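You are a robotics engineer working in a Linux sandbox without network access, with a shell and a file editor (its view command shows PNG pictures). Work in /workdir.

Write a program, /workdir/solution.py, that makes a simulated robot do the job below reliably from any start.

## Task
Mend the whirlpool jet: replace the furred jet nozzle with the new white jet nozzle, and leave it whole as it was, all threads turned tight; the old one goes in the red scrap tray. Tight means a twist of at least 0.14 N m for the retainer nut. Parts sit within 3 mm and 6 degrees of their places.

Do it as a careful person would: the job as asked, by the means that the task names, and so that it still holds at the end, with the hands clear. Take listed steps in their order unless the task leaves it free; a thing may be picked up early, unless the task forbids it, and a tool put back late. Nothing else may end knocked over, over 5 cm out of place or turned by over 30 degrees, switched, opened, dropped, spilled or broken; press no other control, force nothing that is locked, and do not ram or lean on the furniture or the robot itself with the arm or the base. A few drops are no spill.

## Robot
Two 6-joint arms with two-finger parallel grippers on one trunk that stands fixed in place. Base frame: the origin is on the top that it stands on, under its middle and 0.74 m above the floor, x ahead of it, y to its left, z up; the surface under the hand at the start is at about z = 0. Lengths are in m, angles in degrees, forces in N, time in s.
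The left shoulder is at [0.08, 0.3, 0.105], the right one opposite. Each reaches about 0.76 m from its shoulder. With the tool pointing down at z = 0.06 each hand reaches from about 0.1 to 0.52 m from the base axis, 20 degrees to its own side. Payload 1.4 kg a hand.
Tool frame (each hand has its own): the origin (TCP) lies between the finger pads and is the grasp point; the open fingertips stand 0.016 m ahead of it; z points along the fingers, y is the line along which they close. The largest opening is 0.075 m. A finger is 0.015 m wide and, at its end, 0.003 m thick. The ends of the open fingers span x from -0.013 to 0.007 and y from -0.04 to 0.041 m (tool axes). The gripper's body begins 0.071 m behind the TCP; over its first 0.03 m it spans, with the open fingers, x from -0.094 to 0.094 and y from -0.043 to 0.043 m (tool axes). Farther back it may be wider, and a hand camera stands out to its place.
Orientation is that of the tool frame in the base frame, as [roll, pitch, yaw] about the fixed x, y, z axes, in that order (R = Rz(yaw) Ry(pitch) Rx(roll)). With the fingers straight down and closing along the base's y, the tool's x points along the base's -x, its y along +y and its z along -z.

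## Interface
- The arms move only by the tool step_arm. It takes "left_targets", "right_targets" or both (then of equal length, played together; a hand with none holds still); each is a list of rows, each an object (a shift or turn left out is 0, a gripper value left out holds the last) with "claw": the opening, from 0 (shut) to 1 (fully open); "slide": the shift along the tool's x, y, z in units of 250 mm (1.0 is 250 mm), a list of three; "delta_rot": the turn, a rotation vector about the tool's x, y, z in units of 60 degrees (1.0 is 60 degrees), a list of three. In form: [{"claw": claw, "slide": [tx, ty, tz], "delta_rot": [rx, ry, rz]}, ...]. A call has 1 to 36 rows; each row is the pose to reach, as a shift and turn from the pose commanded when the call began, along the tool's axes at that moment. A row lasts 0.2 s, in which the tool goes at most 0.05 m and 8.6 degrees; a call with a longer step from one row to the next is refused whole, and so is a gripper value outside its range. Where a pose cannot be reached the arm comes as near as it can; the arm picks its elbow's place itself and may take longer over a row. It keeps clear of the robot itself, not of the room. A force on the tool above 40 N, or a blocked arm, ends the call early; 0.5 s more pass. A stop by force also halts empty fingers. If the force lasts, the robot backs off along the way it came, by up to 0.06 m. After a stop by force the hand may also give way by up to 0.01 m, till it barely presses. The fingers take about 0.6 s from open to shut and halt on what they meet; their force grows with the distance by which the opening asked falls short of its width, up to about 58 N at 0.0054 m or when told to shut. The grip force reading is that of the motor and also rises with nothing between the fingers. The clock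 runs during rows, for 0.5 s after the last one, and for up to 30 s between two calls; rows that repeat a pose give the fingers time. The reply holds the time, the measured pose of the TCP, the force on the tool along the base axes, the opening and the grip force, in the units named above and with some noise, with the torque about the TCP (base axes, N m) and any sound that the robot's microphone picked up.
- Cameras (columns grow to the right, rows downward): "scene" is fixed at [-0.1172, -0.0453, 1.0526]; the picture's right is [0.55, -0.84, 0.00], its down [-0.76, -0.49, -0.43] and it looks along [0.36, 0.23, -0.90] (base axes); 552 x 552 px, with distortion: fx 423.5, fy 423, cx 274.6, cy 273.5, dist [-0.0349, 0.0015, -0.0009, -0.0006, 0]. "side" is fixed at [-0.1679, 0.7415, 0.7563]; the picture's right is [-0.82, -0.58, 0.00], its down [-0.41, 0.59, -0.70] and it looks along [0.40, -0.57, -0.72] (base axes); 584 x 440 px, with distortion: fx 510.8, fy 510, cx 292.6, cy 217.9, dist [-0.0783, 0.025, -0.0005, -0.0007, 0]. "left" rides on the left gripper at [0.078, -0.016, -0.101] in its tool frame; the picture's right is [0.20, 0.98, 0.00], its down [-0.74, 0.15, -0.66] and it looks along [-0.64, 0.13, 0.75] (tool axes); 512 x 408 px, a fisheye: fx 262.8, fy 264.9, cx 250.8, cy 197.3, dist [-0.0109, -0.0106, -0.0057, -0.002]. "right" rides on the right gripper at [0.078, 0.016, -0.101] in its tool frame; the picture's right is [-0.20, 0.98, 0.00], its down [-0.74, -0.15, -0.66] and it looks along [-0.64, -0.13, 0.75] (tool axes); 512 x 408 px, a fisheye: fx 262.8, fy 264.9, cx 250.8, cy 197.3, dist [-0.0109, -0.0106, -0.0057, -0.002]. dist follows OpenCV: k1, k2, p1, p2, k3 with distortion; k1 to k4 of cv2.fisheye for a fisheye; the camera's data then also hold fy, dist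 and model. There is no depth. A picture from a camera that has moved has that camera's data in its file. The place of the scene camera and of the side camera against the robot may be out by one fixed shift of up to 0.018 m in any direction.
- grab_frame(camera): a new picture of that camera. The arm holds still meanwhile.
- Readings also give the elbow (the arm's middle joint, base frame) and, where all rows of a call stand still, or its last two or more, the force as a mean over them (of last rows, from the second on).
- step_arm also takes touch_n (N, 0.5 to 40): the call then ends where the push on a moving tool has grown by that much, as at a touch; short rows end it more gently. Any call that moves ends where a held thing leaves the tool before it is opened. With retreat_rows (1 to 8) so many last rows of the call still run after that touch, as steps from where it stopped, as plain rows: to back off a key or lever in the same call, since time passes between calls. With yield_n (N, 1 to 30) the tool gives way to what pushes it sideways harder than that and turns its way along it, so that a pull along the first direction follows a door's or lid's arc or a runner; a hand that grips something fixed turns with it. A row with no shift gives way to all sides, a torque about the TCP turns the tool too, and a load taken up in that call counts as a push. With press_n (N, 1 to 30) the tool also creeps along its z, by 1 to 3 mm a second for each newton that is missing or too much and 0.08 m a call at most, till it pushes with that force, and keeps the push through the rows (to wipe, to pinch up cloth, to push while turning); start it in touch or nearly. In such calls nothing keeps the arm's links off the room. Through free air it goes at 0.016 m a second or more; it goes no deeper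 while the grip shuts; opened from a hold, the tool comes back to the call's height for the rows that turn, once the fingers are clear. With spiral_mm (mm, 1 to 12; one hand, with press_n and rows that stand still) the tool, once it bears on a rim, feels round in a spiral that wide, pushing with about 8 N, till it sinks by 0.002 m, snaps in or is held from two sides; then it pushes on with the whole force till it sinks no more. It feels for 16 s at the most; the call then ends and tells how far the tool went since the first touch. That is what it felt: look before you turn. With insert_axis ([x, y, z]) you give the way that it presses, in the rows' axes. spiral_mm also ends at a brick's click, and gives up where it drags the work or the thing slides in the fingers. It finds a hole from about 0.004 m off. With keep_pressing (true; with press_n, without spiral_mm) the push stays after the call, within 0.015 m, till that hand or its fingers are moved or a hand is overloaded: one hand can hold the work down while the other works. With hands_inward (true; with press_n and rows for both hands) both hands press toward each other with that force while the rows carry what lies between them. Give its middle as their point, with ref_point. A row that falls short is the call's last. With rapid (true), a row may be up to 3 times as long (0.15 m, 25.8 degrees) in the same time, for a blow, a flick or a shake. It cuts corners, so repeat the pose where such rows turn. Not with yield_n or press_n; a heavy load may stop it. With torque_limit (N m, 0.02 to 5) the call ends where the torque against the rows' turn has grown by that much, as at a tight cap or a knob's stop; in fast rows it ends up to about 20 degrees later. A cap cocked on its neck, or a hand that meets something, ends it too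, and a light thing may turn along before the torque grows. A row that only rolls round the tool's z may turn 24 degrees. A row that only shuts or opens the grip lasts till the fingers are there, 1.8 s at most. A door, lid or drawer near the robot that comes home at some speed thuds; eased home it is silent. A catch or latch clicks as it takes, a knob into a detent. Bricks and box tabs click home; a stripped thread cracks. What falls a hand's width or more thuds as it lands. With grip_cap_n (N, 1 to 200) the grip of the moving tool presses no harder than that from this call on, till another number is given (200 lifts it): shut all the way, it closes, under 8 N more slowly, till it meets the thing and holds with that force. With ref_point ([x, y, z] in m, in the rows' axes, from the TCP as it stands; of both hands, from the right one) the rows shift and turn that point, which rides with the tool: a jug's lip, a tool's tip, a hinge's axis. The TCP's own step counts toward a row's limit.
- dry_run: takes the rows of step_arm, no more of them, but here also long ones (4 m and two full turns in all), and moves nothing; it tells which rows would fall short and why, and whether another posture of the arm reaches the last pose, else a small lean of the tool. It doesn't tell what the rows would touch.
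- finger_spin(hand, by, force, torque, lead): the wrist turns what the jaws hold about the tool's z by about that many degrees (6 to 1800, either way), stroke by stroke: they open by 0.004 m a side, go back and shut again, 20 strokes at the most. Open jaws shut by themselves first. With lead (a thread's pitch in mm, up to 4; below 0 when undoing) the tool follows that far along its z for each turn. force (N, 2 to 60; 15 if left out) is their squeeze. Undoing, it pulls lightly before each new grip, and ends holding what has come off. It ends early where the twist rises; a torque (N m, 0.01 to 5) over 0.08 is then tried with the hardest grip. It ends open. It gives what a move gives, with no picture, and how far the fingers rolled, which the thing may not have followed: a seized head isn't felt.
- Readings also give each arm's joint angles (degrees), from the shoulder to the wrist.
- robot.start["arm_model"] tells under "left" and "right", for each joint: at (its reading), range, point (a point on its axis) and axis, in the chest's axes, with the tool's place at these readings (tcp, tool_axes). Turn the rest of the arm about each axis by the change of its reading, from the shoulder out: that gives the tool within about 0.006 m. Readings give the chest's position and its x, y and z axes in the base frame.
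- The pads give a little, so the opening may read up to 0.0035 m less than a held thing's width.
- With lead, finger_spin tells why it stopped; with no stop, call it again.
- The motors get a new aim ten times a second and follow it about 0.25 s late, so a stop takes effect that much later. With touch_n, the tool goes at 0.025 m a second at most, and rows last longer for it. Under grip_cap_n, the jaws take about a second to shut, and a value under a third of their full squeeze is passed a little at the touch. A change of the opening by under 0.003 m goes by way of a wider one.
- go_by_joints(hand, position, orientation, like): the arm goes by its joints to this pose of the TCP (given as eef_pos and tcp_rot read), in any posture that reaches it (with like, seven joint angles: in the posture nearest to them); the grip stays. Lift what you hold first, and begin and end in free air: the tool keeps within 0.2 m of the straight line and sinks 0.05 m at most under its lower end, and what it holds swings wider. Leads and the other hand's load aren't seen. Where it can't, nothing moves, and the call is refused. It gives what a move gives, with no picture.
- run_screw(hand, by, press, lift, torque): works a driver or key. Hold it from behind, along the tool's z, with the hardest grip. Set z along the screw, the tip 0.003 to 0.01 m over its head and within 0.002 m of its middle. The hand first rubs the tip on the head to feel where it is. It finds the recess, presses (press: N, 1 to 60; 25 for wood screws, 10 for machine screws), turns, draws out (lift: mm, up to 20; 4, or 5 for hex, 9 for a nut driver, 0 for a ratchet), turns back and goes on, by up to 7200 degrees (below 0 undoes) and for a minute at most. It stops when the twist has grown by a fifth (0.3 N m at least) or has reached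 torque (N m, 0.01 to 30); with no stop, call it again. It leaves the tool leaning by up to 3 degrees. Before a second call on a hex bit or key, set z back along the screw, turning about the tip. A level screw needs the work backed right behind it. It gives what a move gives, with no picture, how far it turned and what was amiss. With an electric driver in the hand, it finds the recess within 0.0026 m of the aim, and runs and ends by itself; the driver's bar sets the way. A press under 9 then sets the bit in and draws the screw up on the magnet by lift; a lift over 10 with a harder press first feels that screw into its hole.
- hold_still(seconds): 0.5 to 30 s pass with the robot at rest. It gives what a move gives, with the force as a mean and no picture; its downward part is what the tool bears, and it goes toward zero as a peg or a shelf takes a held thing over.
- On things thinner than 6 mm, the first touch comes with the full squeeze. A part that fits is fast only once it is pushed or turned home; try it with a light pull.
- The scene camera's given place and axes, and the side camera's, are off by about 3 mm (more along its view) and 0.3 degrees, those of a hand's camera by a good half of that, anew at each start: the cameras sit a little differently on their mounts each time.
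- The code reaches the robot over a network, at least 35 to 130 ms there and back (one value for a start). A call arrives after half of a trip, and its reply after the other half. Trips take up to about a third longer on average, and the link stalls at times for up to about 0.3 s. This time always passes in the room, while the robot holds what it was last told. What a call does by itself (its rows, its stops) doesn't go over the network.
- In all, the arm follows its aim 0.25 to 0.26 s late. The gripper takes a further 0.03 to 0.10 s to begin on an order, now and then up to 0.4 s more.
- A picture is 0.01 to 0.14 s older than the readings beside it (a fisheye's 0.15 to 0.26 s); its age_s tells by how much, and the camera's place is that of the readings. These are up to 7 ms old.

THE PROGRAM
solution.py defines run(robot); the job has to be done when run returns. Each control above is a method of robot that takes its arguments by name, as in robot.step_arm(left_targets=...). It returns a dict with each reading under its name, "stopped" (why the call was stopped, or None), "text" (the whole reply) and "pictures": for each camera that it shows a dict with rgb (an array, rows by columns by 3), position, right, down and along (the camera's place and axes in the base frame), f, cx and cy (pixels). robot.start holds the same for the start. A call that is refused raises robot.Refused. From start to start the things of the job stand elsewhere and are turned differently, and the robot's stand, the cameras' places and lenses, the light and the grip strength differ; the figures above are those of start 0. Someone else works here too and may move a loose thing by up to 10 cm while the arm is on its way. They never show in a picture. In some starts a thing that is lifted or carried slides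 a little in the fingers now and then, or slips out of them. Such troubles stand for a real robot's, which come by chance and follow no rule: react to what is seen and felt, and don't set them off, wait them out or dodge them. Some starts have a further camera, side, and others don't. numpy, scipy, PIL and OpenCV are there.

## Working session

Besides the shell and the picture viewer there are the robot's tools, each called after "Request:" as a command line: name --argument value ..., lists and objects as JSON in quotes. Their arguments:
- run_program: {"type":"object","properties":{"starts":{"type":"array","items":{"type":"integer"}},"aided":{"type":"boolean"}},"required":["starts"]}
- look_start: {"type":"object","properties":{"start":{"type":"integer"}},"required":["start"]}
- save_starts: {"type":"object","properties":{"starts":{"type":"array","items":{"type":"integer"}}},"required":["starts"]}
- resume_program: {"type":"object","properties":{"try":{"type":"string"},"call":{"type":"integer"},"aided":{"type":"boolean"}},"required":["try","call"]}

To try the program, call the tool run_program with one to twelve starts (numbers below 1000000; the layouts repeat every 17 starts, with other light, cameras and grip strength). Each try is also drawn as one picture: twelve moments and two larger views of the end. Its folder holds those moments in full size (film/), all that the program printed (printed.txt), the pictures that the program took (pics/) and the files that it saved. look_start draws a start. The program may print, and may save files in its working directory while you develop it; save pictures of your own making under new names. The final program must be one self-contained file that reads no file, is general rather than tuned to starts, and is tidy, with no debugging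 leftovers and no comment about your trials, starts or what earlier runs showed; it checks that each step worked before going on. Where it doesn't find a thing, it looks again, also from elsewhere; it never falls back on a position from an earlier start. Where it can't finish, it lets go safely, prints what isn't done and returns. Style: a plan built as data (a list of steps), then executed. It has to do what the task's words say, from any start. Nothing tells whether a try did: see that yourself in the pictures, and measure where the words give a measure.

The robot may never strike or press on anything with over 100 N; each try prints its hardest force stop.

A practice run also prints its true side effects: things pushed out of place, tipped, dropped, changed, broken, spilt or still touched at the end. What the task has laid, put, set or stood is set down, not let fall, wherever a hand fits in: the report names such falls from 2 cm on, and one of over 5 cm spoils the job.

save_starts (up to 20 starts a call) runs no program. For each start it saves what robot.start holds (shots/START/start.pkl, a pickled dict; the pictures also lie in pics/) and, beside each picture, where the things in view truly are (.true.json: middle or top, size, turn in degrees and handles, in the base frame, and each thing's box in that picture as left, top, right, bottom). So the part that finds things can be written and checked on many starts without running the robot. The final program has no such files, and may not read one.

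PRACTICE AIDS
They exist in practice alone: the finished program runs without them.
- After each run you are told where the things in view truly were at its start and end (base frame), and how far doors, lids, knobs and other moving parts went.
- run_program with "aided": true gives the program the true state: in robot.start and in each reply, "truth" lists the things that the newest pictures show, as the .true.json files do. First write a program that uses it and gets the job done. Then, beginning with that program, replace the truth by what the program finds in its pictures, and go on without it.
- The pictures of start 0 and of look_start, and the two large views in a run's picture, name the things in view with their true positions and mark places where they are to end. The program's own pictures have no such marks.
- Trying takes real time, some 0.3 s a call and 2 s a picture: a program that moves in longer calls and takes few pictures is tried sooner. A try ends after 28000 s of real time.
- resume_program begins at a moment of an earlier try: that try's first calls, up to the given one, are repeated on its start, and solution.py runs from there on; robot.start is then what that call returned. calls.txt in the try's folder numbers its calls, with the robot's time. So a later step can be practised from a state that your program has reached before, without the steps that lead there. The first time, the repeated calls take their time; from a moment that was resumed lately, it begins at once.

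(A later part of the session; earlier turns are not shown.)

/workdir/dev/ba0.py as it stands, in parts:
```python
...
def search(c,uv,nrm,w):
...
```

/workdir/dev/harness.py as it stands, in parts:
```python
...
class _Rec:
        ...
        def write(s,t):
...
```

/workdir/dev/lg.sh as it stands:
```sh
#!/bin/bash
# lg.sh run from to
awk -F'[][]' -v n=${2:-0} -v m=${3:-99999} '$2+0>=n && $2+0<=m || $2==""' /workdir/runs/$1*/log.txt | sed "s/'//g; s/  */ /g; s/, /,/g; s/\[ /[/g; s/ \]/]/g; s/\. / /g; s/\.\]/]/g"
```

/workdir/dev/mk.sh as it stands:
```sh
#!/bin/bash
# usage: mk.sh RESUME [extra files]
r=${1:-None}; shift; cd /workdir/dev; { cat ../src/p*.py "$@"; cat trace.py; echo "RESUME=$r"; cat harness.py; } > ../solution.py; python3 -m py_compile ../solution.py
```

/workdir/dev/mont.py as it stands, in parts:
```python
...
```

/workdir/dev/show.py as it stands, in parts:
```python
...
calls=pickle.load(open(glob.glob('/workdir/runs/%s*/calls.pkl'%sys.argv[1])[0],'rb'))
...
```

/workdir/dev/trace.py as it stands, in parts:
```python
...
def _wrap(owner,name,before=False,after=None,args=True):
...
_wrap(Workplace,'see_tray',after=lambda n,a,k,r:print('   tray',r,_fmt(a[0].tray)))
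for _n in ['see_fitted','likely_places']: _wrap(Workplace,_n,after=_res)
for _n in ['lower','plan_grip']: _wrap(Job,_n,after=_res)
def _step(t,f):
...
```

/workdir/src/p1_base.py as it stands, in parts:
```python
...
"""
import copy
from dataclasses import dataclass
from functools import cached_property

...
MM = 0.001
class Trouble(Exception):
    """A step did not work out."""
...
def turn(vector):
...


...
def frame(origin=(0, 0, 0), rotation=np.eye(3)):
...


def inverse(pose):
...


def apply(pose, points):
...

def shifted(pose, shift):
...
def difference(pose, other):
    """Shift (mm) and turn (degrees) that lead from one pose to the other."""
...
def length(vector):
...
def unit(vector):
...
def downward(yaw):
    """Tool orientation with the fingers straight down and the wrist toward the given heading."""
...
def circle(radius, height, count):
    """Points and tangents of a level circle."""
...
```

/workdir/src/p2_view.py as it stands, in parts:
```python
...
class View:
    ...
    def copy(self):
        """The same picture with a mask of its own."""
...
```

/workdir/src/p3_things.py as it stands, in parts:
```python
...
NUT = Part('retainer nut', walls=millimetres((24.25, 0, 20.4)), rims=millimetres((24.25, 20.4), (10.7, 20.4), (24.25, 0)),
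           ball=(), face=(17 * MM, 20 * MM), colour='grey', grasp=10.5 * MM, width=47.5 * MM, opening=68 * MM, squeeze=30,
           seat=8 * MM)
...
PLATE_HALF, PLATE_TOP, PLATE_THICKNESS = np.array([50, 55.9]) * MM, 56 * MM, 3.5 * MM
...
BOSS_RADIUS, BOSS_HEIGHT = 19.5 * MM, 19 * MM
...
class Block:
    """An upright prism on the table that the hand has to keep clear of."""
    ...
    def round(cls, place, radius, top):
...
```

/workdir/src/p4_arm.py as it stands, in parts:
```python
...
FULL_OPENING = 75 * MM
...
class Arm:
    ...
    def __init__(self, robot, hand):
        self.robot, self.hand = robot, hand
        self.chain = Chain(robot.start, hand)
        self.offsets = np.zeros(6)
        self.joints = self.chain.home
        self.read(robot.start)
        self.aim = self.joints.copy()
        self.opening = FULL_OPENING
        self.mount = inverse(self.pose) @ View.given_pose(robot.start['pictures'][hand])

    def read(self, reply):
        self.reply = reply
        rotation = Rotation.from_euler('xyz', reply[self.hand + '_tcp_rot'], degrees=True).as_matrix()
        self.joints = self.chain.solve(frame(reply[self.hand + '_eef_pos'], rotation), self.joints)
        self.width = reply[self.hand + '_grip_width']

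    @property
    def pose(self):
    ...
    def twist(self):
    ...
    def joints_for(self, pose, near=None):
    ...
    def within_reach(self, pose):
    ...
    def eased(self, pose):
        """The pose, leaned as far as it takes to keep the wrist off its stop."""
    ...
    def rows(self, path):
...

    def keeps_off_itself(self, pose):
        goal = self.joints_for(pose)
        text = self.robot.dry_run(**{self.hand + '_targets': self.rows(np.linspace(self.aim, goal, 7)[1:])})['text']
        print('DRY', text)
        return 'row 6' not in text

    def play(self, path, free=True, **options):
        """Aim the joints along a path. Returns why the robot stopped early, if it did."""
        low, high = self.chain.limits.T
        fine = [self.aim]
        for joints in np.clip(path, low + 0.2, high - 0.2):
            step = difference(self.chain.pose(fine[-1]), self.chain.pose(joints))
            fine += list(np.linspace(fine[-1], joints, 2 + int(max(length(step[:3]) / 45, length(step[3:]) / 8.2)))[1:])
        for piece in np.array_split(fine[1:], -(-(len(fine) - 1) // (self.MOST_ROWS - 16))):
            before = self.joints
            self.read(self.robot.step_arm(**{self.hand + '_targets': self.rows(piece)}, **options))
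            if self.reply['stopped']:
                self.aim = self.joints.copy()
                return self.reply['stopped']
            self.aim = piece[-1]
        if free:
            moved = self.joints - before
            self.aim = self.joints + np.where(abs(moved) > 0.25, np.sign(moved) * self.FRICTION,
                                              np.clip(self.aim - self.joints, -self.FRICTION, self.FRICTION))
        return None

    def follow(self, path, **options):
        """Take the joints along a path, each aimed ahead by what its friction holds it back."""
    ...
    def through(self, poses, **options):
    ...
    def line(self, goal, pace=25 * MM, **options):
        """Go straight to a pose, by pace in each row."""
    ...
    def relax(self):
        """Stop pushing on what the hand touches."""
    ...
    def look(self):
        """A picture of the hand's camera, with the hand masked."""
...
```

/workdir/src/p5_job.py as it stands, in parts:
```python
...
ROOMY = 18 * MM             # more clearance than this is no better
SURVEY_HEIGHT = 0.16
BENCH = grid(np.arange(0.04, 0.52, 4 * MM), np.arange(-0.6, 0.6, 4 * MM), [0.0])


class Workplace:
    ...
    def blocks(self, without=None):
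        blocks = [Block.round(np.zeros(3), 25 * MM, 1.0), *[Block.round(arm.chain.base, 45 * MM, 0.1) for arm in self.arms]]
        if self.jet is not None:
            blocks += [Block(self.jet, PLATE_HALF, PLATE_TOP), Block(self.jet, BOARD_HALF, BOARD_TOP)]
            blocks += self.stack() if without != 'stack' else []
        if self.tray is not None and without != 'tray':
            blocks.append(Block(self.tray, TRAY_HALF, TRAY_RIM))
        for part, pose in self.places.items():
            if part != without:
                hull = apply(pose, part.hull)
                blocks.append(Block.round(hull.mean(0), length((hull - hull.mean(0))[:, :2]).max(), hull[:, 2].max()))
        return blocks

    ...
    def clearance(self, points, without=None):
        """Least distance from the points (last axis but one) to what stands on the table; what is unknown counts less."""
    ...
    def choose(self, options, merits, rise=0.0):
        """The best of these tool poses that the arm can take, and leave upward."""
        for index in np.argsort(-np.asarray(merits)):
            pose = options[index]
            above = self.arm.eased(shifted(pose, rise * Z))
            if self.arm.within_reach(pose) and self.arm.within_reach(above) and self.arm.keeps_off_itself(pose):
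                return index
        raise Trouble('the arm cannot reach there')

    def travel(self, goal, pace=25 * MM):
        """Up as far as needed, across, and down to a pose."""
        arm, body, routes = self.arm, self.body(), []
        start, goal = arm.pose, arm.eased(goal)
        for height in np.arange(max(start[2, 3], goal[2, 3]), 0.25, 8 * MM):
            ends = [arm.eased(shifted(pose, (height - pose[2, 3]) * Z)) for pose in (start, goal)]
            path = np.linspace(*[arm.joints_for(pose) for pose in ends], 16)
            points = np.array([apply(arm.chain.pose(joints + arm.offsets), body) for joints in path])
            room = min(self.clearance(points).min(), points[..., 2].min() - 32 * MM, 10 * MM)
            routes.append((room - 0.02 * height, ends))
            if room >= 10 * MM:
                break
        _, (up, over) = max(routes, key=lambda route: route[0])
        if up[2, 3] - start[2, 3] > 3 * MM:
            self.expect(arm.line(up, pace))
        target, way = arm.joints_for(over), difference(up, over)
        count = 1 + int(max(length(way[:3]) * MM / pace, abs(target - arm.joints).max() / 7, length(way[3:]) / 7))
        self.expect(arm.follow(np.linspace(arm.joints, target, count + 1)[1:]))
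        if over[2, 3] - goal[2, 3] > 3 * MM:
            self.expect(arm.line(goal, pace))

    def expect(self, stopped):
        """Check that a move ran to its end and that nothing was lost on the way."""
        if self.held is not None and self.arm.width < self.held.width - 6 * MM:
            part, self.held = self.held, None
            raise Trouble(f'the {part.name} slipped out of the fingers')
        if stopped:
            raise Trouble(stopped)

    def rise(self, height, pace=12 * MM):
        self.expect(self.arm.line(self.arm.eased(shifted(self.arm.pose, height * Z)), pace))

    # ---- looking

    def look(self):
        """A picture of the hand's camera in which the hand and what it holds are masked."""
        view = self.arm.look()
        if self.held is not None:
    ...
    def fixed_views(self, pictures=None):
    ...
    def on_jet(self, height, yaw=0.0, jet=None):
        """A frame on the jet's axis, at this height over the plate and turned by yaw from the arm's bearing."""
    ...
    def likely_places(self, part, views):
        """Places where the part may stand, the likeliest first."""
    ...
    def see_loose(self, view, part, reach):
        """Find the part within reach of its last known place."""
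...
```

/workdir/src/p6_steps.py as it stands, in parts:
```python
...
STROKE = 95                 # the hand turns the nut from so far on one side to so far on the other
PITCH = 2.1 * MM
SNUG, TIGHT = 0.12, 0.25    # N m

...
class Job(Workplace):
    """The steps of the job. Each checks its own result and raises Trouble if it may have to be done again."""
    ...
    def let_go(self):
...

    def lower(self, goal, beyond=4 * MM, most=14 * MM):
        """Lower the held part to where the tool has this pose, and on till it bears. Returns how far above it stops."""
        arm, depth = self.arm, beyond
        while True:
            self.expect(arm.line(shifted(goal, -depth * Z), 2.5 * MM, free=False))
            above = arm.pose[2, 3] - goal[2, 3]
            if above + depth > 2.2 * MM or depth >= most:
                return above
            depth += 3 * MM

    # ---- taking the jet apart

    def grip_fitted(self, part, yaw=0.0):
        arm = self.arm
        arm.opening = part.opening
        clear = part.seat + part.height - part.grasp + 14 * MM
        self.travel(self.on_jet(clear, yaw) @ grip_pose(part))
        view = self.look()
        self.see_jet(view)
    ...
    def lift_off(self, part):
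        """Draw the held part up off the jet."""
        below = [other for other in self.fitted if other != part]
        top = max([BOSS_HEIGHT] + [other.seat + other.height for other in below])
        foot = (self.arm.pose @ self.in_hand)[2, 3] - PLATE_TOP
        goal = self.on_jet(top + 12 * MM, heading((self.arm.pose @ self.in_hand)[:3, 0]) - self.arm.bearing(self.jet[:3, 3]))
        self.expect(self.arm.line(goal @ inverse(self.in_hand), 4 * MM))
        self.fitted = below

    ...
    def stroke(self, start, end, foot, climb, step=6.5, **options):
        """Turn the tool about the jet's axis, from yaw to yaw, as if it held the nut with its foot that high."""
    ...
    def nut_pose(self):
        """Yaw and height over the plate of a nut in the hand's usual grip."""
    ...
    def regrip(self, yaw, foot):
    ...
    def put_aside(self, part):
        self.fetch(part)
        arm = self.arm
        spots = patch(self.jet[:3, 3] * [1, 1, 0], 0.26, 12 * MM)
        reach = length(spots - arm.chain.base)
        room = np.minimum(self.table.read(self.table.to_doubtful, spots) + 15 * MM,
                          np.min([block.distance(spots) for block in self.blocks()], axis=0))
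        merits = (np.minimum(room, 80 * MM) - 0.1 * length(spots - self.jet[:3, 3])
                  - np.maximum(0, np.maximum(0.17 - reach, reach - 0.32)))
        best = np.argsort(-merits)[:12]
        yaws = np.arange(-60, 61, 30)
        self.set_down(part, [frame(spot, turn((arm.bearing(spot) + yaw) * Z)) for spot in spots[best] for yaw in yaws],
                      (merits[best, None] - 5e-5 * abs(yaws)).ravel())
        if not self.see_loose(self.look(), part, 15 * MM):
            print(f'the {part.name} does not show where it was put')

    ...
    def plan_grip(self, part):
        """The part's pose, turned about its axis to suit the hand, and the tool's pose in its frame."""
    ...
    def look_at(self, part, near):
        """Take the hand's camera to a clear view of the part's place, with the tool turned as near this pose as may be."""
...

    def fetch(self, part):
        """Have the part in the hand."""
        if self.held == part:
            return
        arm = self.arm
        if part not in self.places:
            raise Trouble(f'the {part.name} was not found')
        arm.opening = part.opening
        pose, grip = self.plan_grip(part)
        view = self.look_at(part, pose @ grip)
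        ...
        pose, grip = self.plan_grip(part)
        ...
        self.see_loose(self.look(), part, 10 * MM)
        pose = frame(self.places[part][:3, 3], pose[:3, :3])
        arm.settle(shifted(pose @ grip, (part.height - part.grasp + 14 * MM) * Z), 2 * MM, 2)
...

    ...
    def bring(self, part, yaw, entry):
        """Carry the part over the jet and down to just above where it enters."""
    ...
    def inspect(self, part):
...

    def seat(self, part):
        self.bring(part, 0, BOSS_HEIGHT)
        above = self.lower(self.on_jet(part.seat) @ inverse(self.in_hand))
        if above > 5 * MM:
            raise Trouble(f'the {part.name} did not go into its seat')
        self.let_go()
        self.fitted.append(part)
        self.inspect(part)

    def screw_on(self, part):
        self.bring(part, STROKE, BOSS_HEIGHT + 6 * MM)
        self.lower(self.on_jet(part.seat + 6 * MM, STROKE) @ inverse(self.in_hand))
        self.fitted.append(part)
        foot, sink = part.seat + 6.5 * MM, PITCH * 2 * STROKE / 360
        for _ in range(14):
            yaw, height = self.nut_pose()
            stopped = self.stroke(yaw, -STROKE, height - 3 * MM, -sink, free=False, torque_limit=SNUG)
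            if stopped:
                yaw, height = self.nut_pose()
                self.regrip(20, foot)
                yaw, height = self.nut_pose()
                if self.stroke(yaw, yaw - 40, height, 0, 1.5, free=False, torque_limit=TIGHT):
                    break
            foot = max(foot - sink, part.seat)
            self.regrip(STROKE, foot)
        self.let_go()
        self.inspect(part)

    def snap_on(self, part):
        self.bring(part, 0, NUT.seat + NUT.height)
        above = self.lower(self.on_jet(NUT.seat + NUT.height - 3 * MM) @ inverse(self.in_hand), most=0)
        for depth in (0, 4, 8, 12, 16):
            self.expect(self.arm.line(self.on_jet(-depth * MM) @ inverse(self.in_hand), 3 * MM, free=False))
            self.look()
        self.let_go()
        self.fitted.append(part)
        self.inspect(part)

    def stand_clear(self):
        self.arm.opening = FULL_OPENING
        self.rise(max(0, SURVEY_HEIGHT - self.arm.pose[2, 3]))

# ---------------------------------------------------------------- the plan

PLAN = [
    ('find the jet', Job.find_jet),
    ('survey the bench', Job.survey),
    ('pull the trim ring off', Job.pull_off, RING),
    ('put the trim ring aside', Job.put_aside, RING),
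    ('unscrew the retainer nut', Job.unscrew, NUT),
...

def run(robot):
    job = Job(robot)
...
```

```bash
cd /workdir; cat dev/show.py dev/lib.py; ls runs; python3 - <<'E'
import pickle
c=pickle.load(open('runs/012_start3/calls.pkl','rb'))
for i in (287,294,335):
    print(i,c[i][0],{k:v for k,v in c[i][1].items() if 'targets' not in k}); print(c[i][2]['text'])
print(c[221][2]['truth'])
E
```

```text
import pickle,sys,numpy as np,cv2,glob
sys.path.insert(0,'/workdir/dev')
from mont import mont
# show.py run cols scale [crop] idx...
calls=pickle.load(open(glob.glob('/workdir/runs/%s*/calls.pkl'%sys.argv[1])[0],'rb'))
a=sys.argv[4:]; crop=None
if ',' in a[0]: crop=[int(x) for x in a[0].split(',')]; a=a[1:]
ims=[]; S=float(sys.argv[3])
for i in a:
    c=list(calls[int(i)][2]['pictures'].values())[0]; m=c['rgb'][...,::-1]
    if crop: m=m[crop[1]:crop[3],crop[0]:crop[2]]
    m=cv2.resize(m,None,fx=S,fy=S,interpolation=cv2.INTER_CUBIC if S>1 else cv2.INTER_AREA); cv2.putText(m,i,(5,18),0,0.6,(0,255,255),2); ims.append(m)
mont(ims,'/workdir/v/a.png',int(sys.argv[2]),1.0)
import sys,pickle,json,glob,time,os
for f in sorted(glob.glob('/workdir/src/p*.py')): exec(compile(open(f).read(),f,'exec'))
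np.set_printoptions(precision=2,suppress=True,linewidth=190)
sys.path.insert(0,'/workdir/dev'); from mont import mont
class Fake:
    def __init__(s,st): s.start=st
def shot(k):
    st=pickle.load(open(f'/workdir/shots/{k}/start.pkl','rb')); T={}
    for cam in ['scene','side','left','right']:
        f=f'/workdir/shots/{k}/pics/000_{cam}.true.json'
        if os.path.exists(f):
            j=json.load(open(f)); j=j if isinstance(j,list) else [v for v in j.values() if isinstance(v,list)][0]
            for t in j: T[t['name']]=t
    return st,T
002_start3
003_start3
004_start3
005_start3
006_start3
007_start3
008_start3
009_start3
010_start3
011_start8
011_start9
012_start0
012_start3
287 step_arm {'torque_limit': 0.12}
t: 496.3
left_eef_pos: [0.2776, 0.1376, 0.0843]
left_tcp_rot: [-177.7, -1.7, 164.0]
left_force: [0.5, -0.2, 0.3]
left_torque: [-0.01, 0.09, -0.16]
left_grip_width: 0.0484
left_finger_force: 26.6
left_joint angles: [32.5, 10.6, 0.0, 102.7, 67.8, 87.3, 16.4]
left_elbow: [0.1171, 0.263, 0.3664]
right_eef_pos: [0.3969, -0.2945, 0.1261]
right_tcp_rot: [179.5, -0.5, 179.8]
right_force: [-0.4, -0.1, 0.5]
right_torque: [-0.03, 0.01, 0.03]
right_grip_width: 0.0751
right_finger_force: 0.1
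right_joint angles: [0.6, 25.0, 0.0, 73.8, 81.7, 89.4, 0.7]
right_elbow: [0.1955, -0.3004, 0.3438]
left joints allow a turn about the tool's z of: [140.0, -100.0]
chest position: [-0.0001, -0.0001, 0.1049]
chest axes: [[1.0, 0.0, 0.0], [0.0, 1.0, 0.0], [0.0, 0.0, 1.0]]
stopped in row 13 (left hand): the torque grew by the amount asked; the commanded pose is now the measured one
294 step_arm {'torque_limit': 0.25}
t: 507.9
left_eef_pos: [0.2786, 0.1367, 0.0845]
left_tcp_rot: [-177.4, -1.0, 151.6]
left_force: [0.1, 0.5, 0.2]
left_torque: [0.0, 0.0, 0.05]
left_grip_width: 0.048
left_finger_force: 26.8
left_joint angles: [34.2, 11.1, 0.0, 101.9, 67.8, 87.4, 5.8]
left_elbow: [0.117, 0.2571, 0.3614]
right_eef_pos: [0.3969, -0.2945, 0.1261]
right_tcp_rot: [179.5, -0.5, 179.8]
right_force: [-0.4, 0.3, -0.5]
right_torque: [-0.01, -0.01, -0.03]
right_grip_width: 0.0751
right_finger_force: 0.1
right_joint angles: [0.6, 25.0, 0.0, 73.8, 81.7, 89.4, 0.7]
right_elbow: [0.1955, -0.3004, 0.3438]
left joints allow a turn about the tool's z of: [130.0, -110.0]
chest position: [-0.0001, -0.0001, 0.1049]
chest axes: [[1.0, 0.0, 0.0], [0.0, 1.0, 0.0], [0.0, 0.0, 1.0]]
stopped in row 13 (left hand): the torque grew by the amount asked; the commanded pose is now the measured one
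335 step_arm {}
t: 551.7
left_eef_pos: [0.2793, 0.1378, 0.0798]
left_tcp_rot: [-177.6, -5.1, 144.5]
left_force: [1.7, -2.6, 9.5]
left_torque: [0.21, 0.22, -0.06]
left_grip_width: 0.0546
left_finger_force: 29.3
left_joint angles: [35.1, 15.3, 0.0, 98.7, 71.1, 87.7, -0.4]
left_elbow: [0.1334, 0.2461, 0.3612]
right_eef_pos: [0.3969, -0.2945, 0.1261]
right_tcp_rot: [179.5, -0.5, 179.8]
right_force: [0.1, -0.3, 0.2]
right_torque: [0.03, 0.02, -0.03]
right_grip_width: 0.0751
right_finger_force: 0.0
right_joint angles: [0.6, 25.0, 0.0, 73.8, 81.7, 89.4, 0.7]
right_elbow: [0.1955, -0.3004, 0.3438]
left joints allow a turn about the tool's z of: [120.0, -120.0]
chest position: [-0.0001, -0.0001, 0.1049]
chest axes: [[1.0, 0.0, 0.0001], [0.0, 1.0, 0.0], [-0.0001, 0.0, 1.0]]
heard: snap
[{'name': 'white jet nozzle', 'centre': [0.279, 0.138, 0.083], 'size': [0.026, 0.026, 0.036], 'yaw': -74.0, 'tilt': 0, 'foot_top_z': [0.065, 0.101]}, {'name': 'retainer nut', 'centre': [0.28, 0.136, 0.096], 'size': [0.049, 0.049, 0.021], 'yaw': 159.0, 'tilt': 1, 'foot_top_z': [0.085, 0.107]}, {'name': 'chrome trim ring', 'centre': [0.14, 0.138, 0.017], 'size': [0.064, 0.064, 0.034], 'yaw': -117.0, 'tilt': 0, 'foot_top_z': [0.0, 0.034]}, {'name': 'furred jet nozzle', 'centre': [0.265, 0.296, 0.022], 'size': [0.026, 0.026, 0.036], 'yaw': -54.0, 'tilt': 0, 'foot_top_z': [0.004, 0.04]}, {'name': 'jet scrap', 'top': [0.265, 0.294, 0.004], 'size': [0.079, 0.114], 'yaw': -87.0}, {'name': 'white mosaic tile', 'centre': [0.358, -0.238, 0.006], 'size': [0.045, 0.045, 0.011], 'yaw': -87.0, 'tilt': 0, 'foot_top_z': [0.0, 0.011]}, {'name': 'green mosaic tile', 'centre': [0.438, -0.238, 0.006], 'size': [0.045, 0.045, 0.011], 'yaw': -88.0, 'tilt': 0, 'foot_top_z': [0.0, 0.011]}, {'name': 'green mosaic tile', 'centre':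 [0.278, -0.238, 0.006], 'size': [0.045, 0.045, 0.011], 'yaw': -95.0, 'tilt': 0, 'foot_top_z': [0.0, 0.011]}, {'name': 'red scrap tray', 'centre': [0.265, 0.294, 0.013], 'size': [0.085, 0.12, 0.026], 'yaw': -87.0, 'tilt': 0, 'foot_top_z': [0.0, 0.026]}, {'name': 'blue mosaic tile', 'centre': [0.358, -0.153, 0.006], 'size': [0.045, 0.045, 0.011], 'yaw': -86.0, 'tilt': 0, 'foot_top_z': [0.0, 0.011]}, {'name': 'blue mosaic tile', 'centre': [0.438, -0.153, 0.006], 'size': [0.045, 0.045, 0.011], 'yaw': -92.0, 'tilt': 0, 'foot_top_z': [0.0, 0.011]}, {'name': 'drain leaflet', 'centre': [0.594, -0.393, 0.133], 'size': [0.42, 0.193, 0.265], 'yaw': -90.0, 'tilt': 0, 'foot_top_z': [0.0, 0.265]}, {'name': 'white mosaic tile', 'centre': [0.278, -0.153, 0.006], 'size': [0.045, 0.045, 0.011], 'yaw': -93.0, 'tilt': 0, 'foot_top_z': [0.0, 0.011]}, {'name': 'drain cover', 'centre': [0.41, -0.483, 0.004], 'size': [0.298, 0.053, 0.008], 'yaw': -90.0, 'tilt': 0, 'foot_top_z': [0.0, 0.009]}, {'name': 'spacer block', 'centre': [0.195, -0.253, 0.007], 'size': [0.022, 0.058, 0.014], 'yaw': 0.0, 'tilt': 0, 'foot_top_z': [0.0, 0.014]}, {'name': 'spacer block', 'centre': [0.195, -0.353, 0.007], 'size': [0.022, 0.058, 0.014], 'yaw': 0.0, 'tilt': 0, 'foot_top_z': [0.0, 0.014]}]
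```

```bash
cd /workdir; python3 - <<'E'
import pickle,glob,numpy as np
for f in sorted(glob.glob('runs/0*/calls.pkl')):
    c=pickle.load(open(f,'rb'))
    idx=[i for i,x in enumerate(c) if 'left_torque' in x[2] and abs(x[2]['left_torque'][2])>0.3]
    if idx:
        print(f,idx)
        if '010' in f or '009' in f:
            for i in range(idx[-1]-12,idx[-1]+2):
                x=c[i]
                if x[0]=='step_arm':
                    r=x[1]['left_targets'][-1]
                    print(i,len(x[1]['left_targets']),np.round(np.array(r['delta_rot'])*60,1),x[2]['left_tcp_rot'],x[2]['left_torque'],x[2]['left_force'],x[2]['stopped'],{k:v for k,v in x[1].items() if 'targets' not in k})
E
dev/lg.sh 012_start3 30 50 | cut -c1-170
```

```text
runs/009_start3/calls.pkl [336, 337, 339]
327 7 [   0.    0. -135.] [-179.4, -3.8, -159.4] [-0.1, 0.04, -0.04] [4.9, -3.3, 1.5] None {}
328 2 [ 1.1 -1.4  1.3] [-178.8, -2.8, -154.1] [-0.03, 0.09, 0.08] [6.0, -4.3, 1.0] None {}
329 4 [0. 0. 0.] [-179.1, -2.6, -154.2] [0.16, 0.06, -0.06] [3.3, -3.0, 1.5] None {}
330 9 [  0.   0. 135.] [-177.7, 3.5, 74.2] [-0.14, 0.09, -0.21] [-0.4, 1.8, 0.1] stopped in row 9 (left hand): the torque grew by the amount asked; the commanded pose is now the measured one {'torque_limit': 0.12}
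332 1 [0.  0.  1.5] [-177.7, 3.5, 74.1] [-0.03, 0.22, -0.09] [2.6, -0.8, 1.7] None {}
333 1 [0.  0.  1.5] [-177.7, 3.5, 73.9] [-0.06, 0.08, 0.05] [2.3, -0.5, 1.2] None {}
334 1 [0.  0.  1.5] [-177.7, 3.5, 73.6] [0.04, -0.02, 0.27] [1.2, -1.4, 0.6] None {}
335 1 [0.  0.  1.5] [-177.6, 3.6, 72.8] [-0.05, -0.46, 0.29] [3.2, -4.3, 1.7] None {}
336 1 [0.  0.  1.5] [-177.5, 3.6, 71.9] [-0.31, -0.79, 0.32] [0.4, -0.7, 0.8] None {}
337 1 [0.  0.  1.5] [-177.7, 3.7, 69.8] [0.19, -0.16, 0.31] [4.2, -6.1, 2.3] None {}
338 1 [0.  0.  1.5] [-177.9, 3.8, 68.1] [0.39, 0.24, 0.3] [4.7, -5.2, 3.5] None {}
339 1 [0.  0.  1.5] [-177.8, 3.8, 66.9] [-0.08, -0.22, 0.36] [3.1, -3.2, 2.7] None {}
runs/010_start3/calls.pkl [336, 337, 339, 342, 343, 345, 346, 347, 349, 350, 351]
339 1 [0.  0.  1.5] [-177.8, 3.8, 66.9] [-0.08, -0.22, 0.36] [3.1, -3.2, 2.7] None {}
341 2 [0. 0. 4.] [-178.0, 4.0, 62.7] [0.29, 0.0, 0.26] [3.3, -5.3, 3.5] None {}
342 2 [0. 0. 4.] [-178.6, 4.1, 61.4] [0.23, 0.22, 0.96] [4.6, -6.8, 1.5] None {}
343 2 [0. 0. 4.] [-179.2, 4.4, 59.2] [0.21, 0.07, 1.13] [3.5, -6.4, 3.0] None {}
345 2 [0. 0. 4.] [-179.1, 5.0, 55.5] [0.1, -0.14, 1.07] [2.8, -6.1, 1.5] None {}
346 2 [0. 0. 4.] [-179.8, 5.8, 49.5] [0.1, -0.11, 0.9] [3.3, -5.2, 2.4] None {}
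347 2 [0. 0. 4.] [-179.8, 6.3, 44.7] [0.03, -0.15, 0.5] [2.1, -5.1, 2.4] None {}
349 2 [0. 0. 4.] [179.9, 6.3, 39.5] [0.2, -0.05, 0.59] [1.7, -5.6, 3.1] None {}
350 2 [0. 0. 4.] [179.6, 6.6, 36.4] [0.2, -0.1, 0.72] [1.8, -5.9, 3.2] None {}
351 2 [0. 0. 4.] [179.2, 6.9, 32.9] [0.1, -0.13, 0.82] [1.0, -6.4, 2.2] None {}
[30] look W[293 19 18]/-87/0 N[280 137 74]/-90/0 R[280 137 73]/-90/0 F[280 137 83]/-90/0 T[265 294 13]/-87/0
[30] jet <[288.4 139.9 55.5] z[-0.1 0.3] y1> held 
[30] fit_part (trim ring) -> (<[288 139.9 55.6] z[0.7 -0.3] y-35>,0.726)
[30] see_fitted (trim ring) -> (0.0817,0.356,1.06)
[31] mv t45 n6 <[287.8 139.7 80.5] z[0 -0.6] y145> lag [0.3 0.9 0.5 -0.3 -0.5 0.6] F [0.2 -0.2 2.8] Tz -0.11 w 75.3 
[32] mv t46 n1 <[287.3 140.8 80.5] z[-0 -0.1] y145> lag [0.4 0.7 -1 0.6 0.6 -0] F [-5.1 5 -2.8] Tz -0.01 w 75.3 
[33] mv t46 n1 <[289.3 139.3 83.2] z[0.4 -0.3] y145> lag [-0.1 0 -0.4 -0.2 -0.2 -0] F [-4.4 3.4 -2.7] Tz 0.03 w 75.3 
[34] mv t47 n1 <[289.7 140.4 82.4] z[0.3 -0.3] y145> lag [-0.2 -0 1 -0.6 -0.7 -0] F [2.3 -2.8 3.1] Tz -0.03 w 75.3 
[35] mv t50 n5 <[288.5 140.3 81.9] z[-0.1 -0.4] y145> lag [-0.4 -0 0.8 -0.7 -0.4 -0] F [1.4 -1.7 2.5] Tz -0.10 w 55.7 
[36] mv t53 n16 <[287.4 140.4 135] z[-0.9 0.1] y145> lag [-0.2 0.1 -1.1 0.6 -0 -0] F [-6.2 4.2 -3.6] Tz -0.02 w 55.7 [heard: pop]
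[36] ===== put the trim ring aside
[37] DRY every row is in reach
[38] mv t54 n2 <[286.5 140.2 141.7] z[-0.9 0.1] y145> lag [-0.1 0.5 -1.4 1 0 -0] F [-5.6 4.8 -4] Tz -0.05 w 55.7 
[39] mv t56 n7 <[143.7 137.5 143.6] z[-0.6 -0.4] y117> lag [0.1 -1.1 1.3 -0.6 1 0.4] F [4.2 -4 2.5] Tz -0.09 w 55.7 
[40] mv t58 n5 <[148.8 144.4 50] z[0.9 1.5] y119> lag [-0 0.3 0.8 -0.9 -0.9 -0.3] F [-0.6 -1.6 2.3] Tz -0.04 w 55.7 
[41] look W[293 19 18]/-87/0 N[280 137 74]/-90/0 R[142 143 40]/-116/2 F[280 137 83]/-90/0 T[265 294 13]/-87/0
[41] fit_part (trim ring) -> (<[147.9 148.1 25.1] z[-0.4 -2.8] y-61>,0.852)
[41] in_hand <[3.3 0.4 24.9] z[-1.4 -0.3] y-180>
[42] mv t60 n4 <[145.7 136.7 31.4] z[0.4 -1.6] y118> lag [0.5 0.9 0.9 -0.6 -0.7 -0.4] F [0.9 -0.5 3.1] Tz 0.04 w 55.7 
[43] mv t62 n6 <[146.2 137.3 26.8] z[0.5 -1.6] y118> lag [0.3 1.6 1.7 -2 0.5 0.8] F [0.7 0.1 8.7] Tz -0.07 w 55.7 
[43] lower () -> 0.00178
[44] mv t62 n1 <[146.5 137.4 27.2] z[0.4 -1.6] y118> lag [0.2 0 0.1 -0.1 0.1 0.1] F [0.1 1.1 0.2] Tz 0.00 w 55.7 
[45] mv t64 n3 <[146.4 137.4 27.3] z[0.5 -1.6] y118> lag [0.1 0 0.1 -0.1 0 0.1] F [0.2 -0.3 -0.4] Tz 0.02 w 74.9 
[46] mv t66 n6 <[146.5 139.1 77.3] z[0.5 -1.8] y118> lag [0.3 -0.2 -1.1 0.5 0.1 0.2] F [-0.3 0.1 -4.7] Tz 0.04 w 74.9 
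[47] look W[293 19 18]/-87/0 N[280 137 74]/-90/0 R[140 138 17]/-117/0 F[280 137 83]/-90/0 T[265 294 13]/-87/0
[47] fit_part (trim ring) -> (<[144.6 141.7 2.6] z[0.9 -1.1] y0>,0.878)
[47] ===== unscrew the retainer nut
[48] mv t68 n4 <[145.7 140.1 131.8] z[0.4 -1.6] y118> lag [-0.1 0.2 -1 0.5 0 0.3] F [-0.5 3.2 -4.8] Tz 0.03 w 67.8 
[49] mv t71 n14 <[289 139 128.4] z[-0 0.4] y51> lag [-0.7 -0.2 -0.8 -0.1 0.4 -1.9] F [-5.6 2.5 -3.5] Tz 0.10 w 67.8 
[50] mv t72 n2 <[286.1 141.4 105.7] z[-0.8 0.1] y50> lag [-0.4 -1 0.7 -1.1 -0.4 -0.1] F [4.2 -6.1 1.7] Tz 0.10 w 67.8 
```

```bash
cd /workdir; python3 - <<'E'
import re
def sub(f,a,b,n=1):
    s=open(f).read(); assert s.count(a)>=1,(f,a); open(f,'w').write(s.replace(a,b,n))
A='src/p4_arm.py'
sub(A,'''    def keeps_off_itself(self, pose):
        goal = self.joints_for(pose)
        text = self.robot.dry_run(**{self.hand + '_targets': self.rows(np.linspace(self.aim, goal, 7)[1:])})['text']
        print('DRY', text)
        return 'row 6' not in text
''','''    def keeps_off_itself(self, *poses):
        """Can the arm go from each of these poses to the next without meeting the robot?"""
        stations = [self.joints_for(pose) for pose in poses]
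        path = [stations[0]] + [joints for a, b in zip(stations[:-1], stations[1:]) for joints in np.linspace(a, b, 7)[1:]]
        lead_in = np.linspace(self.aim, stations[0], 5)[1:-1]
        text = self.robot.dry_run(**{self.hand + '_targets': self.rows([*lead_in, *path])})['text']
        short = re.search(r'fall short: row ([\\d, ]+)', text)
        return not short or max(map(int, re.findall(r'\\d+', short[1]))) <= len(lead_in)
''')
sub(A,'''            if self.reply['stopped']:
                self.aim = self.joints.copy()
                return self.reply['stopped']
''','''            stopped = self.reply['stopped'] or ('out of reach' in self.reply['text'] and 'the arm cannot reach there')
            if stopped:
                self.aim = self.joints.copy()
                return stopped
''')
sub(A,'''        self.width = reply[self.hand + '_grip_width']
''','''        self.width = reply[self.hand + '_grip_width']
        self.sounds += [reply['heard']] if reply.get('heard') else []
''')
sub(A,'''        self.joints = self.chain.home
        self.read''','''        self.joints = self.chain.home
        self.sounds = []
        self.read''')
sub('src/p1_base.py','import copy\n','import copy\nimport re\n')
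J='src/p5_job.py'
sub(J,"Block.round(arm.chain.base, 45 * MM, 0.1)","Block.round(arm.chain.base, 45 * MM, 0.2)")
sub(J,'''            if self.arm.within_reach(pose) and self.arm.within_reach(above) and self.arm.keeps_off_itself(pose):''',
'''            if self.arm.within_reach(pose) and self.arm.within_reach(above) and self.arm.keeps_off_itself(above, pose):''')
s=open(J).read()
a=s.index('    def travel(self'); b=s.index('    def expect(self')
s=s[:a]+'''    def travel(self, goal, pace=25 * MM):
        """Up as far as needed, across, and down to a pose."""
        arm = self.arm
        goal = arm.eased(goal)
        stations = self.route([arm.pose, goal])
        if min(length((pose[:3, 3] - arm.chain.base)[:2]) for pose in stations) < ELBOW_ROOM and not arm.keeps_off_itself(*stations):
            stations = self.route([arm.pose, self.outward(arm.pose), self.outward(goal), goal])
        if stations[0][2, 3] - arm.pose[2, 3] > 3 * MM:
            self.expect(arm.line(stations[0], pace))
        for station in stations[1:]:
            target, way = arm.joints_for(station), difference(arm.pose, station)
            count = 1 + int(max(length(way[:3]) * MM / pace, abs(target - arm.joints).max() / 7, length(way[3:]) / 7))
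            self.expect(arm.follow(np.linspace(arm.joints, target, count + 1)[1:]))
        if stations[-1][2, 3] - goal[2, 3] > 3 * MM:
            self.expect(arm.line(goal, pace))

    def outward(self, pose):
        """The pose moved away from the arm's base to where the hand can turn freely."""
        away = (pose[:3, 3] - self.arm.chain.base) * [1, 1, 0]
        return shifted(pose, max(0, ELBOW_ROOM - length(away)) * unit(away))

    def route(self, poses):
        """The poses raised to the least common height at which the way between them is clear."""
        arm, body, routes = self.arm, self.body(), []
        lowest = max(pose[2, 3] for pose in poses)
        for height in np.arange(lowest, max(lowest + MM, 0.25), 8 * MM):
            stations = [arm.eased(shifted(pose, (height - pose[2, 3]) * Z)) for pose in poses]
            joints = [arm.joints_for(pose) for pose in stations]
            path = np.vstack([np.linspace(a, b, 16) for a, b in zip(joints[:-1], joints[1:])])
            points = np.array([apply(arm.chain.pose(step + arm.offsets), body) for step in path])
            room = min(self.clearance(points, 'robot').min(), points[..., 2].min() - 32 * MM, 10 * MM)
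            routes.append((room - 0.02 * height, stations))
            if room >= 10 * MM:
                break
        return max(routes, key=lambda route: route[0])[1]

'''+s[b:]
s=s.replace('''SURVEY_HEIGHT = 0.16
''','''SURVEY_HEIGHT = 0.16
ELBOW_ROOM = 0.19           # this far from its base the arm can turn its hand any way
''')
s=s.replace('''        blocks = [Block.round(np.zeros(3), 25 * MM, 1.0), *[Block.round(arm.chain.base, 45 * MM, 0.2) for arm in self.arms]]
''','''        blocks = [Block.round(np.zeros(3), 25 * MM, 1.0)]
        blocks += [Block.round(arm.chain.base, 45 * MM, 0.05 if without == 'robot' else 0.2) for arm in self.arms]
''')
s=s.replace('''            part, self.held = self.held, None
            raise Trouble(f'the {part.name} slipped''','''            part, self.held = self.held, None
            if part not in self.fitted:
                self.places[part] = frame((self.arm.pose @ self.in_hand)[:3, 3] * [1, 1, 0])
            raise Trouble(f'the {part.name} slipped''')
open(J,'w').write(s)

S='src/p6_steps.py'
s=open(S).read()
s=s.replace("SNUG, TIGHT = 0.12, 0.25    # N m","SNUG, TIGHT = 0.13, 0.42    # N m; the second is a reading, which includes the wrist's friction")
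a=s.index('    def lower(self'); b=s.index('    # ---- taking the jet apart')
s=s[:a]+'''    def lower(self, goal, most=14 * MM):
        """Lower the held part toward where the tool has this pose, till it bears. Returns how far above it stops."""
        arm = self.arm
        aim = arm.pose[2, 3] - goal[2, 3]
        while True:
            aim = max(aim - 5 * MM, -most)
            self.expect(arm.line(shifted(goal, aim * Z), 2.5 * MM, free=False))
            above = arm.pose[2, 3] - goal[2, 3]
            if above - aim > 2.8 * MM or aim <= -most:
                return above

    def insert(self, height, yaw, slack):
        """Lower the held part on the jet's axis till its foot is at about this height; wiggle it where it catches."""
        goal = self.on_jet(height, yaw) @ inverse(self.in_hand)
        for radius in (2 * MM, 3.5 * MM, 5 * MM, None):
            above = self.lower(goal, 5 * MM)
            if above < slack:
                return
            if radius:
                round_about = circle(radius, above - 4 * MM, 12)[0]
                self.expect(self.arm.through([shifted(goal, shift) for shift in [*round_about, *round_about[:3]]], free=False))
        raise Trouble(f'the {self.held.name} does not go into its place')

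'''+s[b:]
s=s.replace('''        foot = (self.arm.pose @ self.in_hand)[2, 3] - PLATE_TOP
''','')
a=s.index('    def fetch(self'); b=s.index("        pose = frame(self.places[part][:3, 3], pose[:3, :3])")
s=s[:a]+'''    def confirm(self, part):
        """Look closely whether the part stands at or near its supposed place."""
        for _ in range(2):
            pose, grip = self.plan_grip(part)
            view = self.look_at(part, pose @ grip)
            if self.see_loose(view, part, 20 * MM):
                return True
            if not self.see_loose(view, part, 0.13):
                break
        return False

    def locate(self, part):
        """Make sure of a loose part's place; if it is not where it was, look about for it."""
        if part in self.places and self.confirm(part):
            return
        arm, refuted = self.arm, []
        last = self.places.pop(part, self.jet)[:3, 3]
        for swing in (0, -35, 35, -70, 70):
            bearing = np.clip(arm.bearing(last) + swing, -100, 80)
            self.travel(frame(arm.chain.base + turn(bearing * Z) @ (0.24 * X) + SURVEY_HEIGHT * Z, downward(bearing)))
            for place, merit in self.likely_places(part, [self.look(), self.fixed_views()[0]])[:3]:
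                if merit > 0.47 and all(length(place - other) > 20 * MM for other in refuted):
                    self.places[part] = frame(place)
                    if self.confirm(part):
                        return
                    refuted.append(self.places.pop(part)[:3, 3])
        raise Trouble(f'the {part.name} was not found')

    def fetch(self, part):
        """Have the part in the hand."""
        if self.held == part:
            return
        arm = self.arm
        arm.opening = part.opening
        self.locate(part)
        pose, grip = self.plan_grip(part)
        self.travel(shifted(pose @ grip, (part.height - part.grasp + 14 * MM) * Z), 15 * MM)
        if not self.see_loose(self.look(), part, 10 * MM):
            raise Trouble(f'the {part.name} is not where it was')
'''+s[b:]
a=s.index('    def seat(self')
s=s[:a]+'''    def seat(self, part):
        self.bring(part, 0, BOSS_HEIGHT)
        self.insert(part.seat, 0, 4 * MM)
        self.let_go()
        self.fitted.append(part)
        self.inspect(part)

    def tighten(self):
        """Turn the nut on slowly. True once it stands against the full twist."""
        yaw, height = self.nut_pose()
        if not self.stroke(yaw, yaw - 30, height, 0, 1.2, free=False, torque_limit=2 * SNUG):
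            return False
        yaw, height = self.nut_pose()
        for step in np.arange(1, 14) * 1.5:
            self.expect(self.stroke(yaw - step, yaw - step, height, 0, free=False))
            if self.arm.twist > TIGHT:
                return True
        return False

    def screw_on(self, part):
        if part in self.fitted:
            self.grip_fitted(part, STROKE)
        else:
            self.bring(part, STROKE, BOSS_HEIGHT + 8 * MM)
            self.insert(part.seat + 6 * MM, STROKE, 5 * MM)
            self.fitted.append(part)
        foot, sink = part.seat + 6.5 * MM, PITCH * 2 * STROKE / 360
        for _ in range(14):
            yaw, height = self.nut_pose()
            if self.stroke(yaw, -STROKE, height - 3 * MM, -sink, free=False, torque_limit=SNUG):
                if self.nut_pose()[0] < 45 - STROKE:
                    self.regrip(20, foot)
                if self.tighten():
                    break
            else:
                foot = max(foot - sink, part.seat)
            self.regrip(STROKE, foot)
        else:
            raise Trouble('the nut does not get tight')
        self.let_go()
        self.inspect(part)

    def snap_on(self, part):
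        arm = self.arm
        self.bring(part, 0, NUT.seat + NUT.height)
        self.insert(3 * MM, 0, 5 * MM)
        self.fitted.append(part)
        arm.sounds.clear()
        home = self.on_jet(part.seat) @ inverse(self.in_hand)
        for depth in np.arange(8, 25, 4) * MM:
            self.expect(arm.through([shifted(home, -depth * Z)] * 2, free=False))
            if arm.sounds:
                break
        self.let_go()
        self.inspect(part)

    # ---- after trouble, and at the end

    def back_off(self):
        """Get the hand out of whatever it was doing."""
        if self.held in self.fitted:
            self.let_go()
        self.arm.relax()
        self.arm.line(self.arm.eased(shifted(self.arm.pose, max(0, 0.135 - self.arm.pose[2, 3]) * Z)), 12 * MM)

    def stand_clear(self):
        self.arm.opening = FULL_OPENING
        self.rise(max(0, SURVEY_HEIGHT - self.arm.pose[2, 3]))


'''+s[s.index('# ---------------------------------------------------------------- the plan'):]
s=s[:s.index('def run(robot)')]+'''def attempt(job, title, step, *parts):
    for _ in range(ATTEMPTS):
        try:
            step(job, *parts)
            return True
        except (Trouble, job.robot.Refused) as trouble:
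            print(f'{title}: {trouble}')
            job.back_off()
    return False


def run(robot):
    job = Job(robot)
    for index, entry in enumerate(PLAN):
        if not attempt(job, *entry):
            print('not done: ' + '; '.join(title for title, *_ in PLAN[index:]))
            return
'''
s=s.replace('PLAN = [','ATTEMPTS = 3\n\nPLAN = [')
s=s.replace('''                  - np.maximum(0, np.maximum(0.17 - reach, reach - 0.32)))''','''                  - np.maximum(0, np.maximum(0.17 - reach, reach - 0.28)))''')
open(S,'w').write(s)
T='dev/trace.py'
sub(T,"for _n in ['lower','plan_grip']","for _n in ['lower','plan_grip','tighten','confirm']")
sub(T,"for _n in ['see_fitted','likely_places']","_wrap(Arm,'keeps_off_itself',after=lambda n,a,k,r:r or print('   DRY',REC.calls[-1][2]['text'][:150]))\nfor _n in ['see_fitted','likely_places']")
E
dev/mk.sh None; python3 - <<'E'
import pickle
c=pickle.load(open('/workdir/runs/012_start0/calls.pkl','rb')); print(c[129][2]['text']); print(c[129][2].keys())
c=pickle.load(open('/workdir/runs/012_start3/calls.pkl','rb')); print(repr(c[335][2]['heard']), repr(c[334][2].get('heard')))
E
```

```text
left hand would fall short: row 4, 5, 6 (row 4: the arm would meet the robot's body; short by 0.036 m and 14.0 degrees; no clear posture reaches the last pose from here; it does with the tool turned by [11.0, 28.0, 1.0] degrees about the base axes)
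dict_keys(['stopped', 'text', 'left hand would fall short', 'truth', 'pictures'])
'snap' None
```

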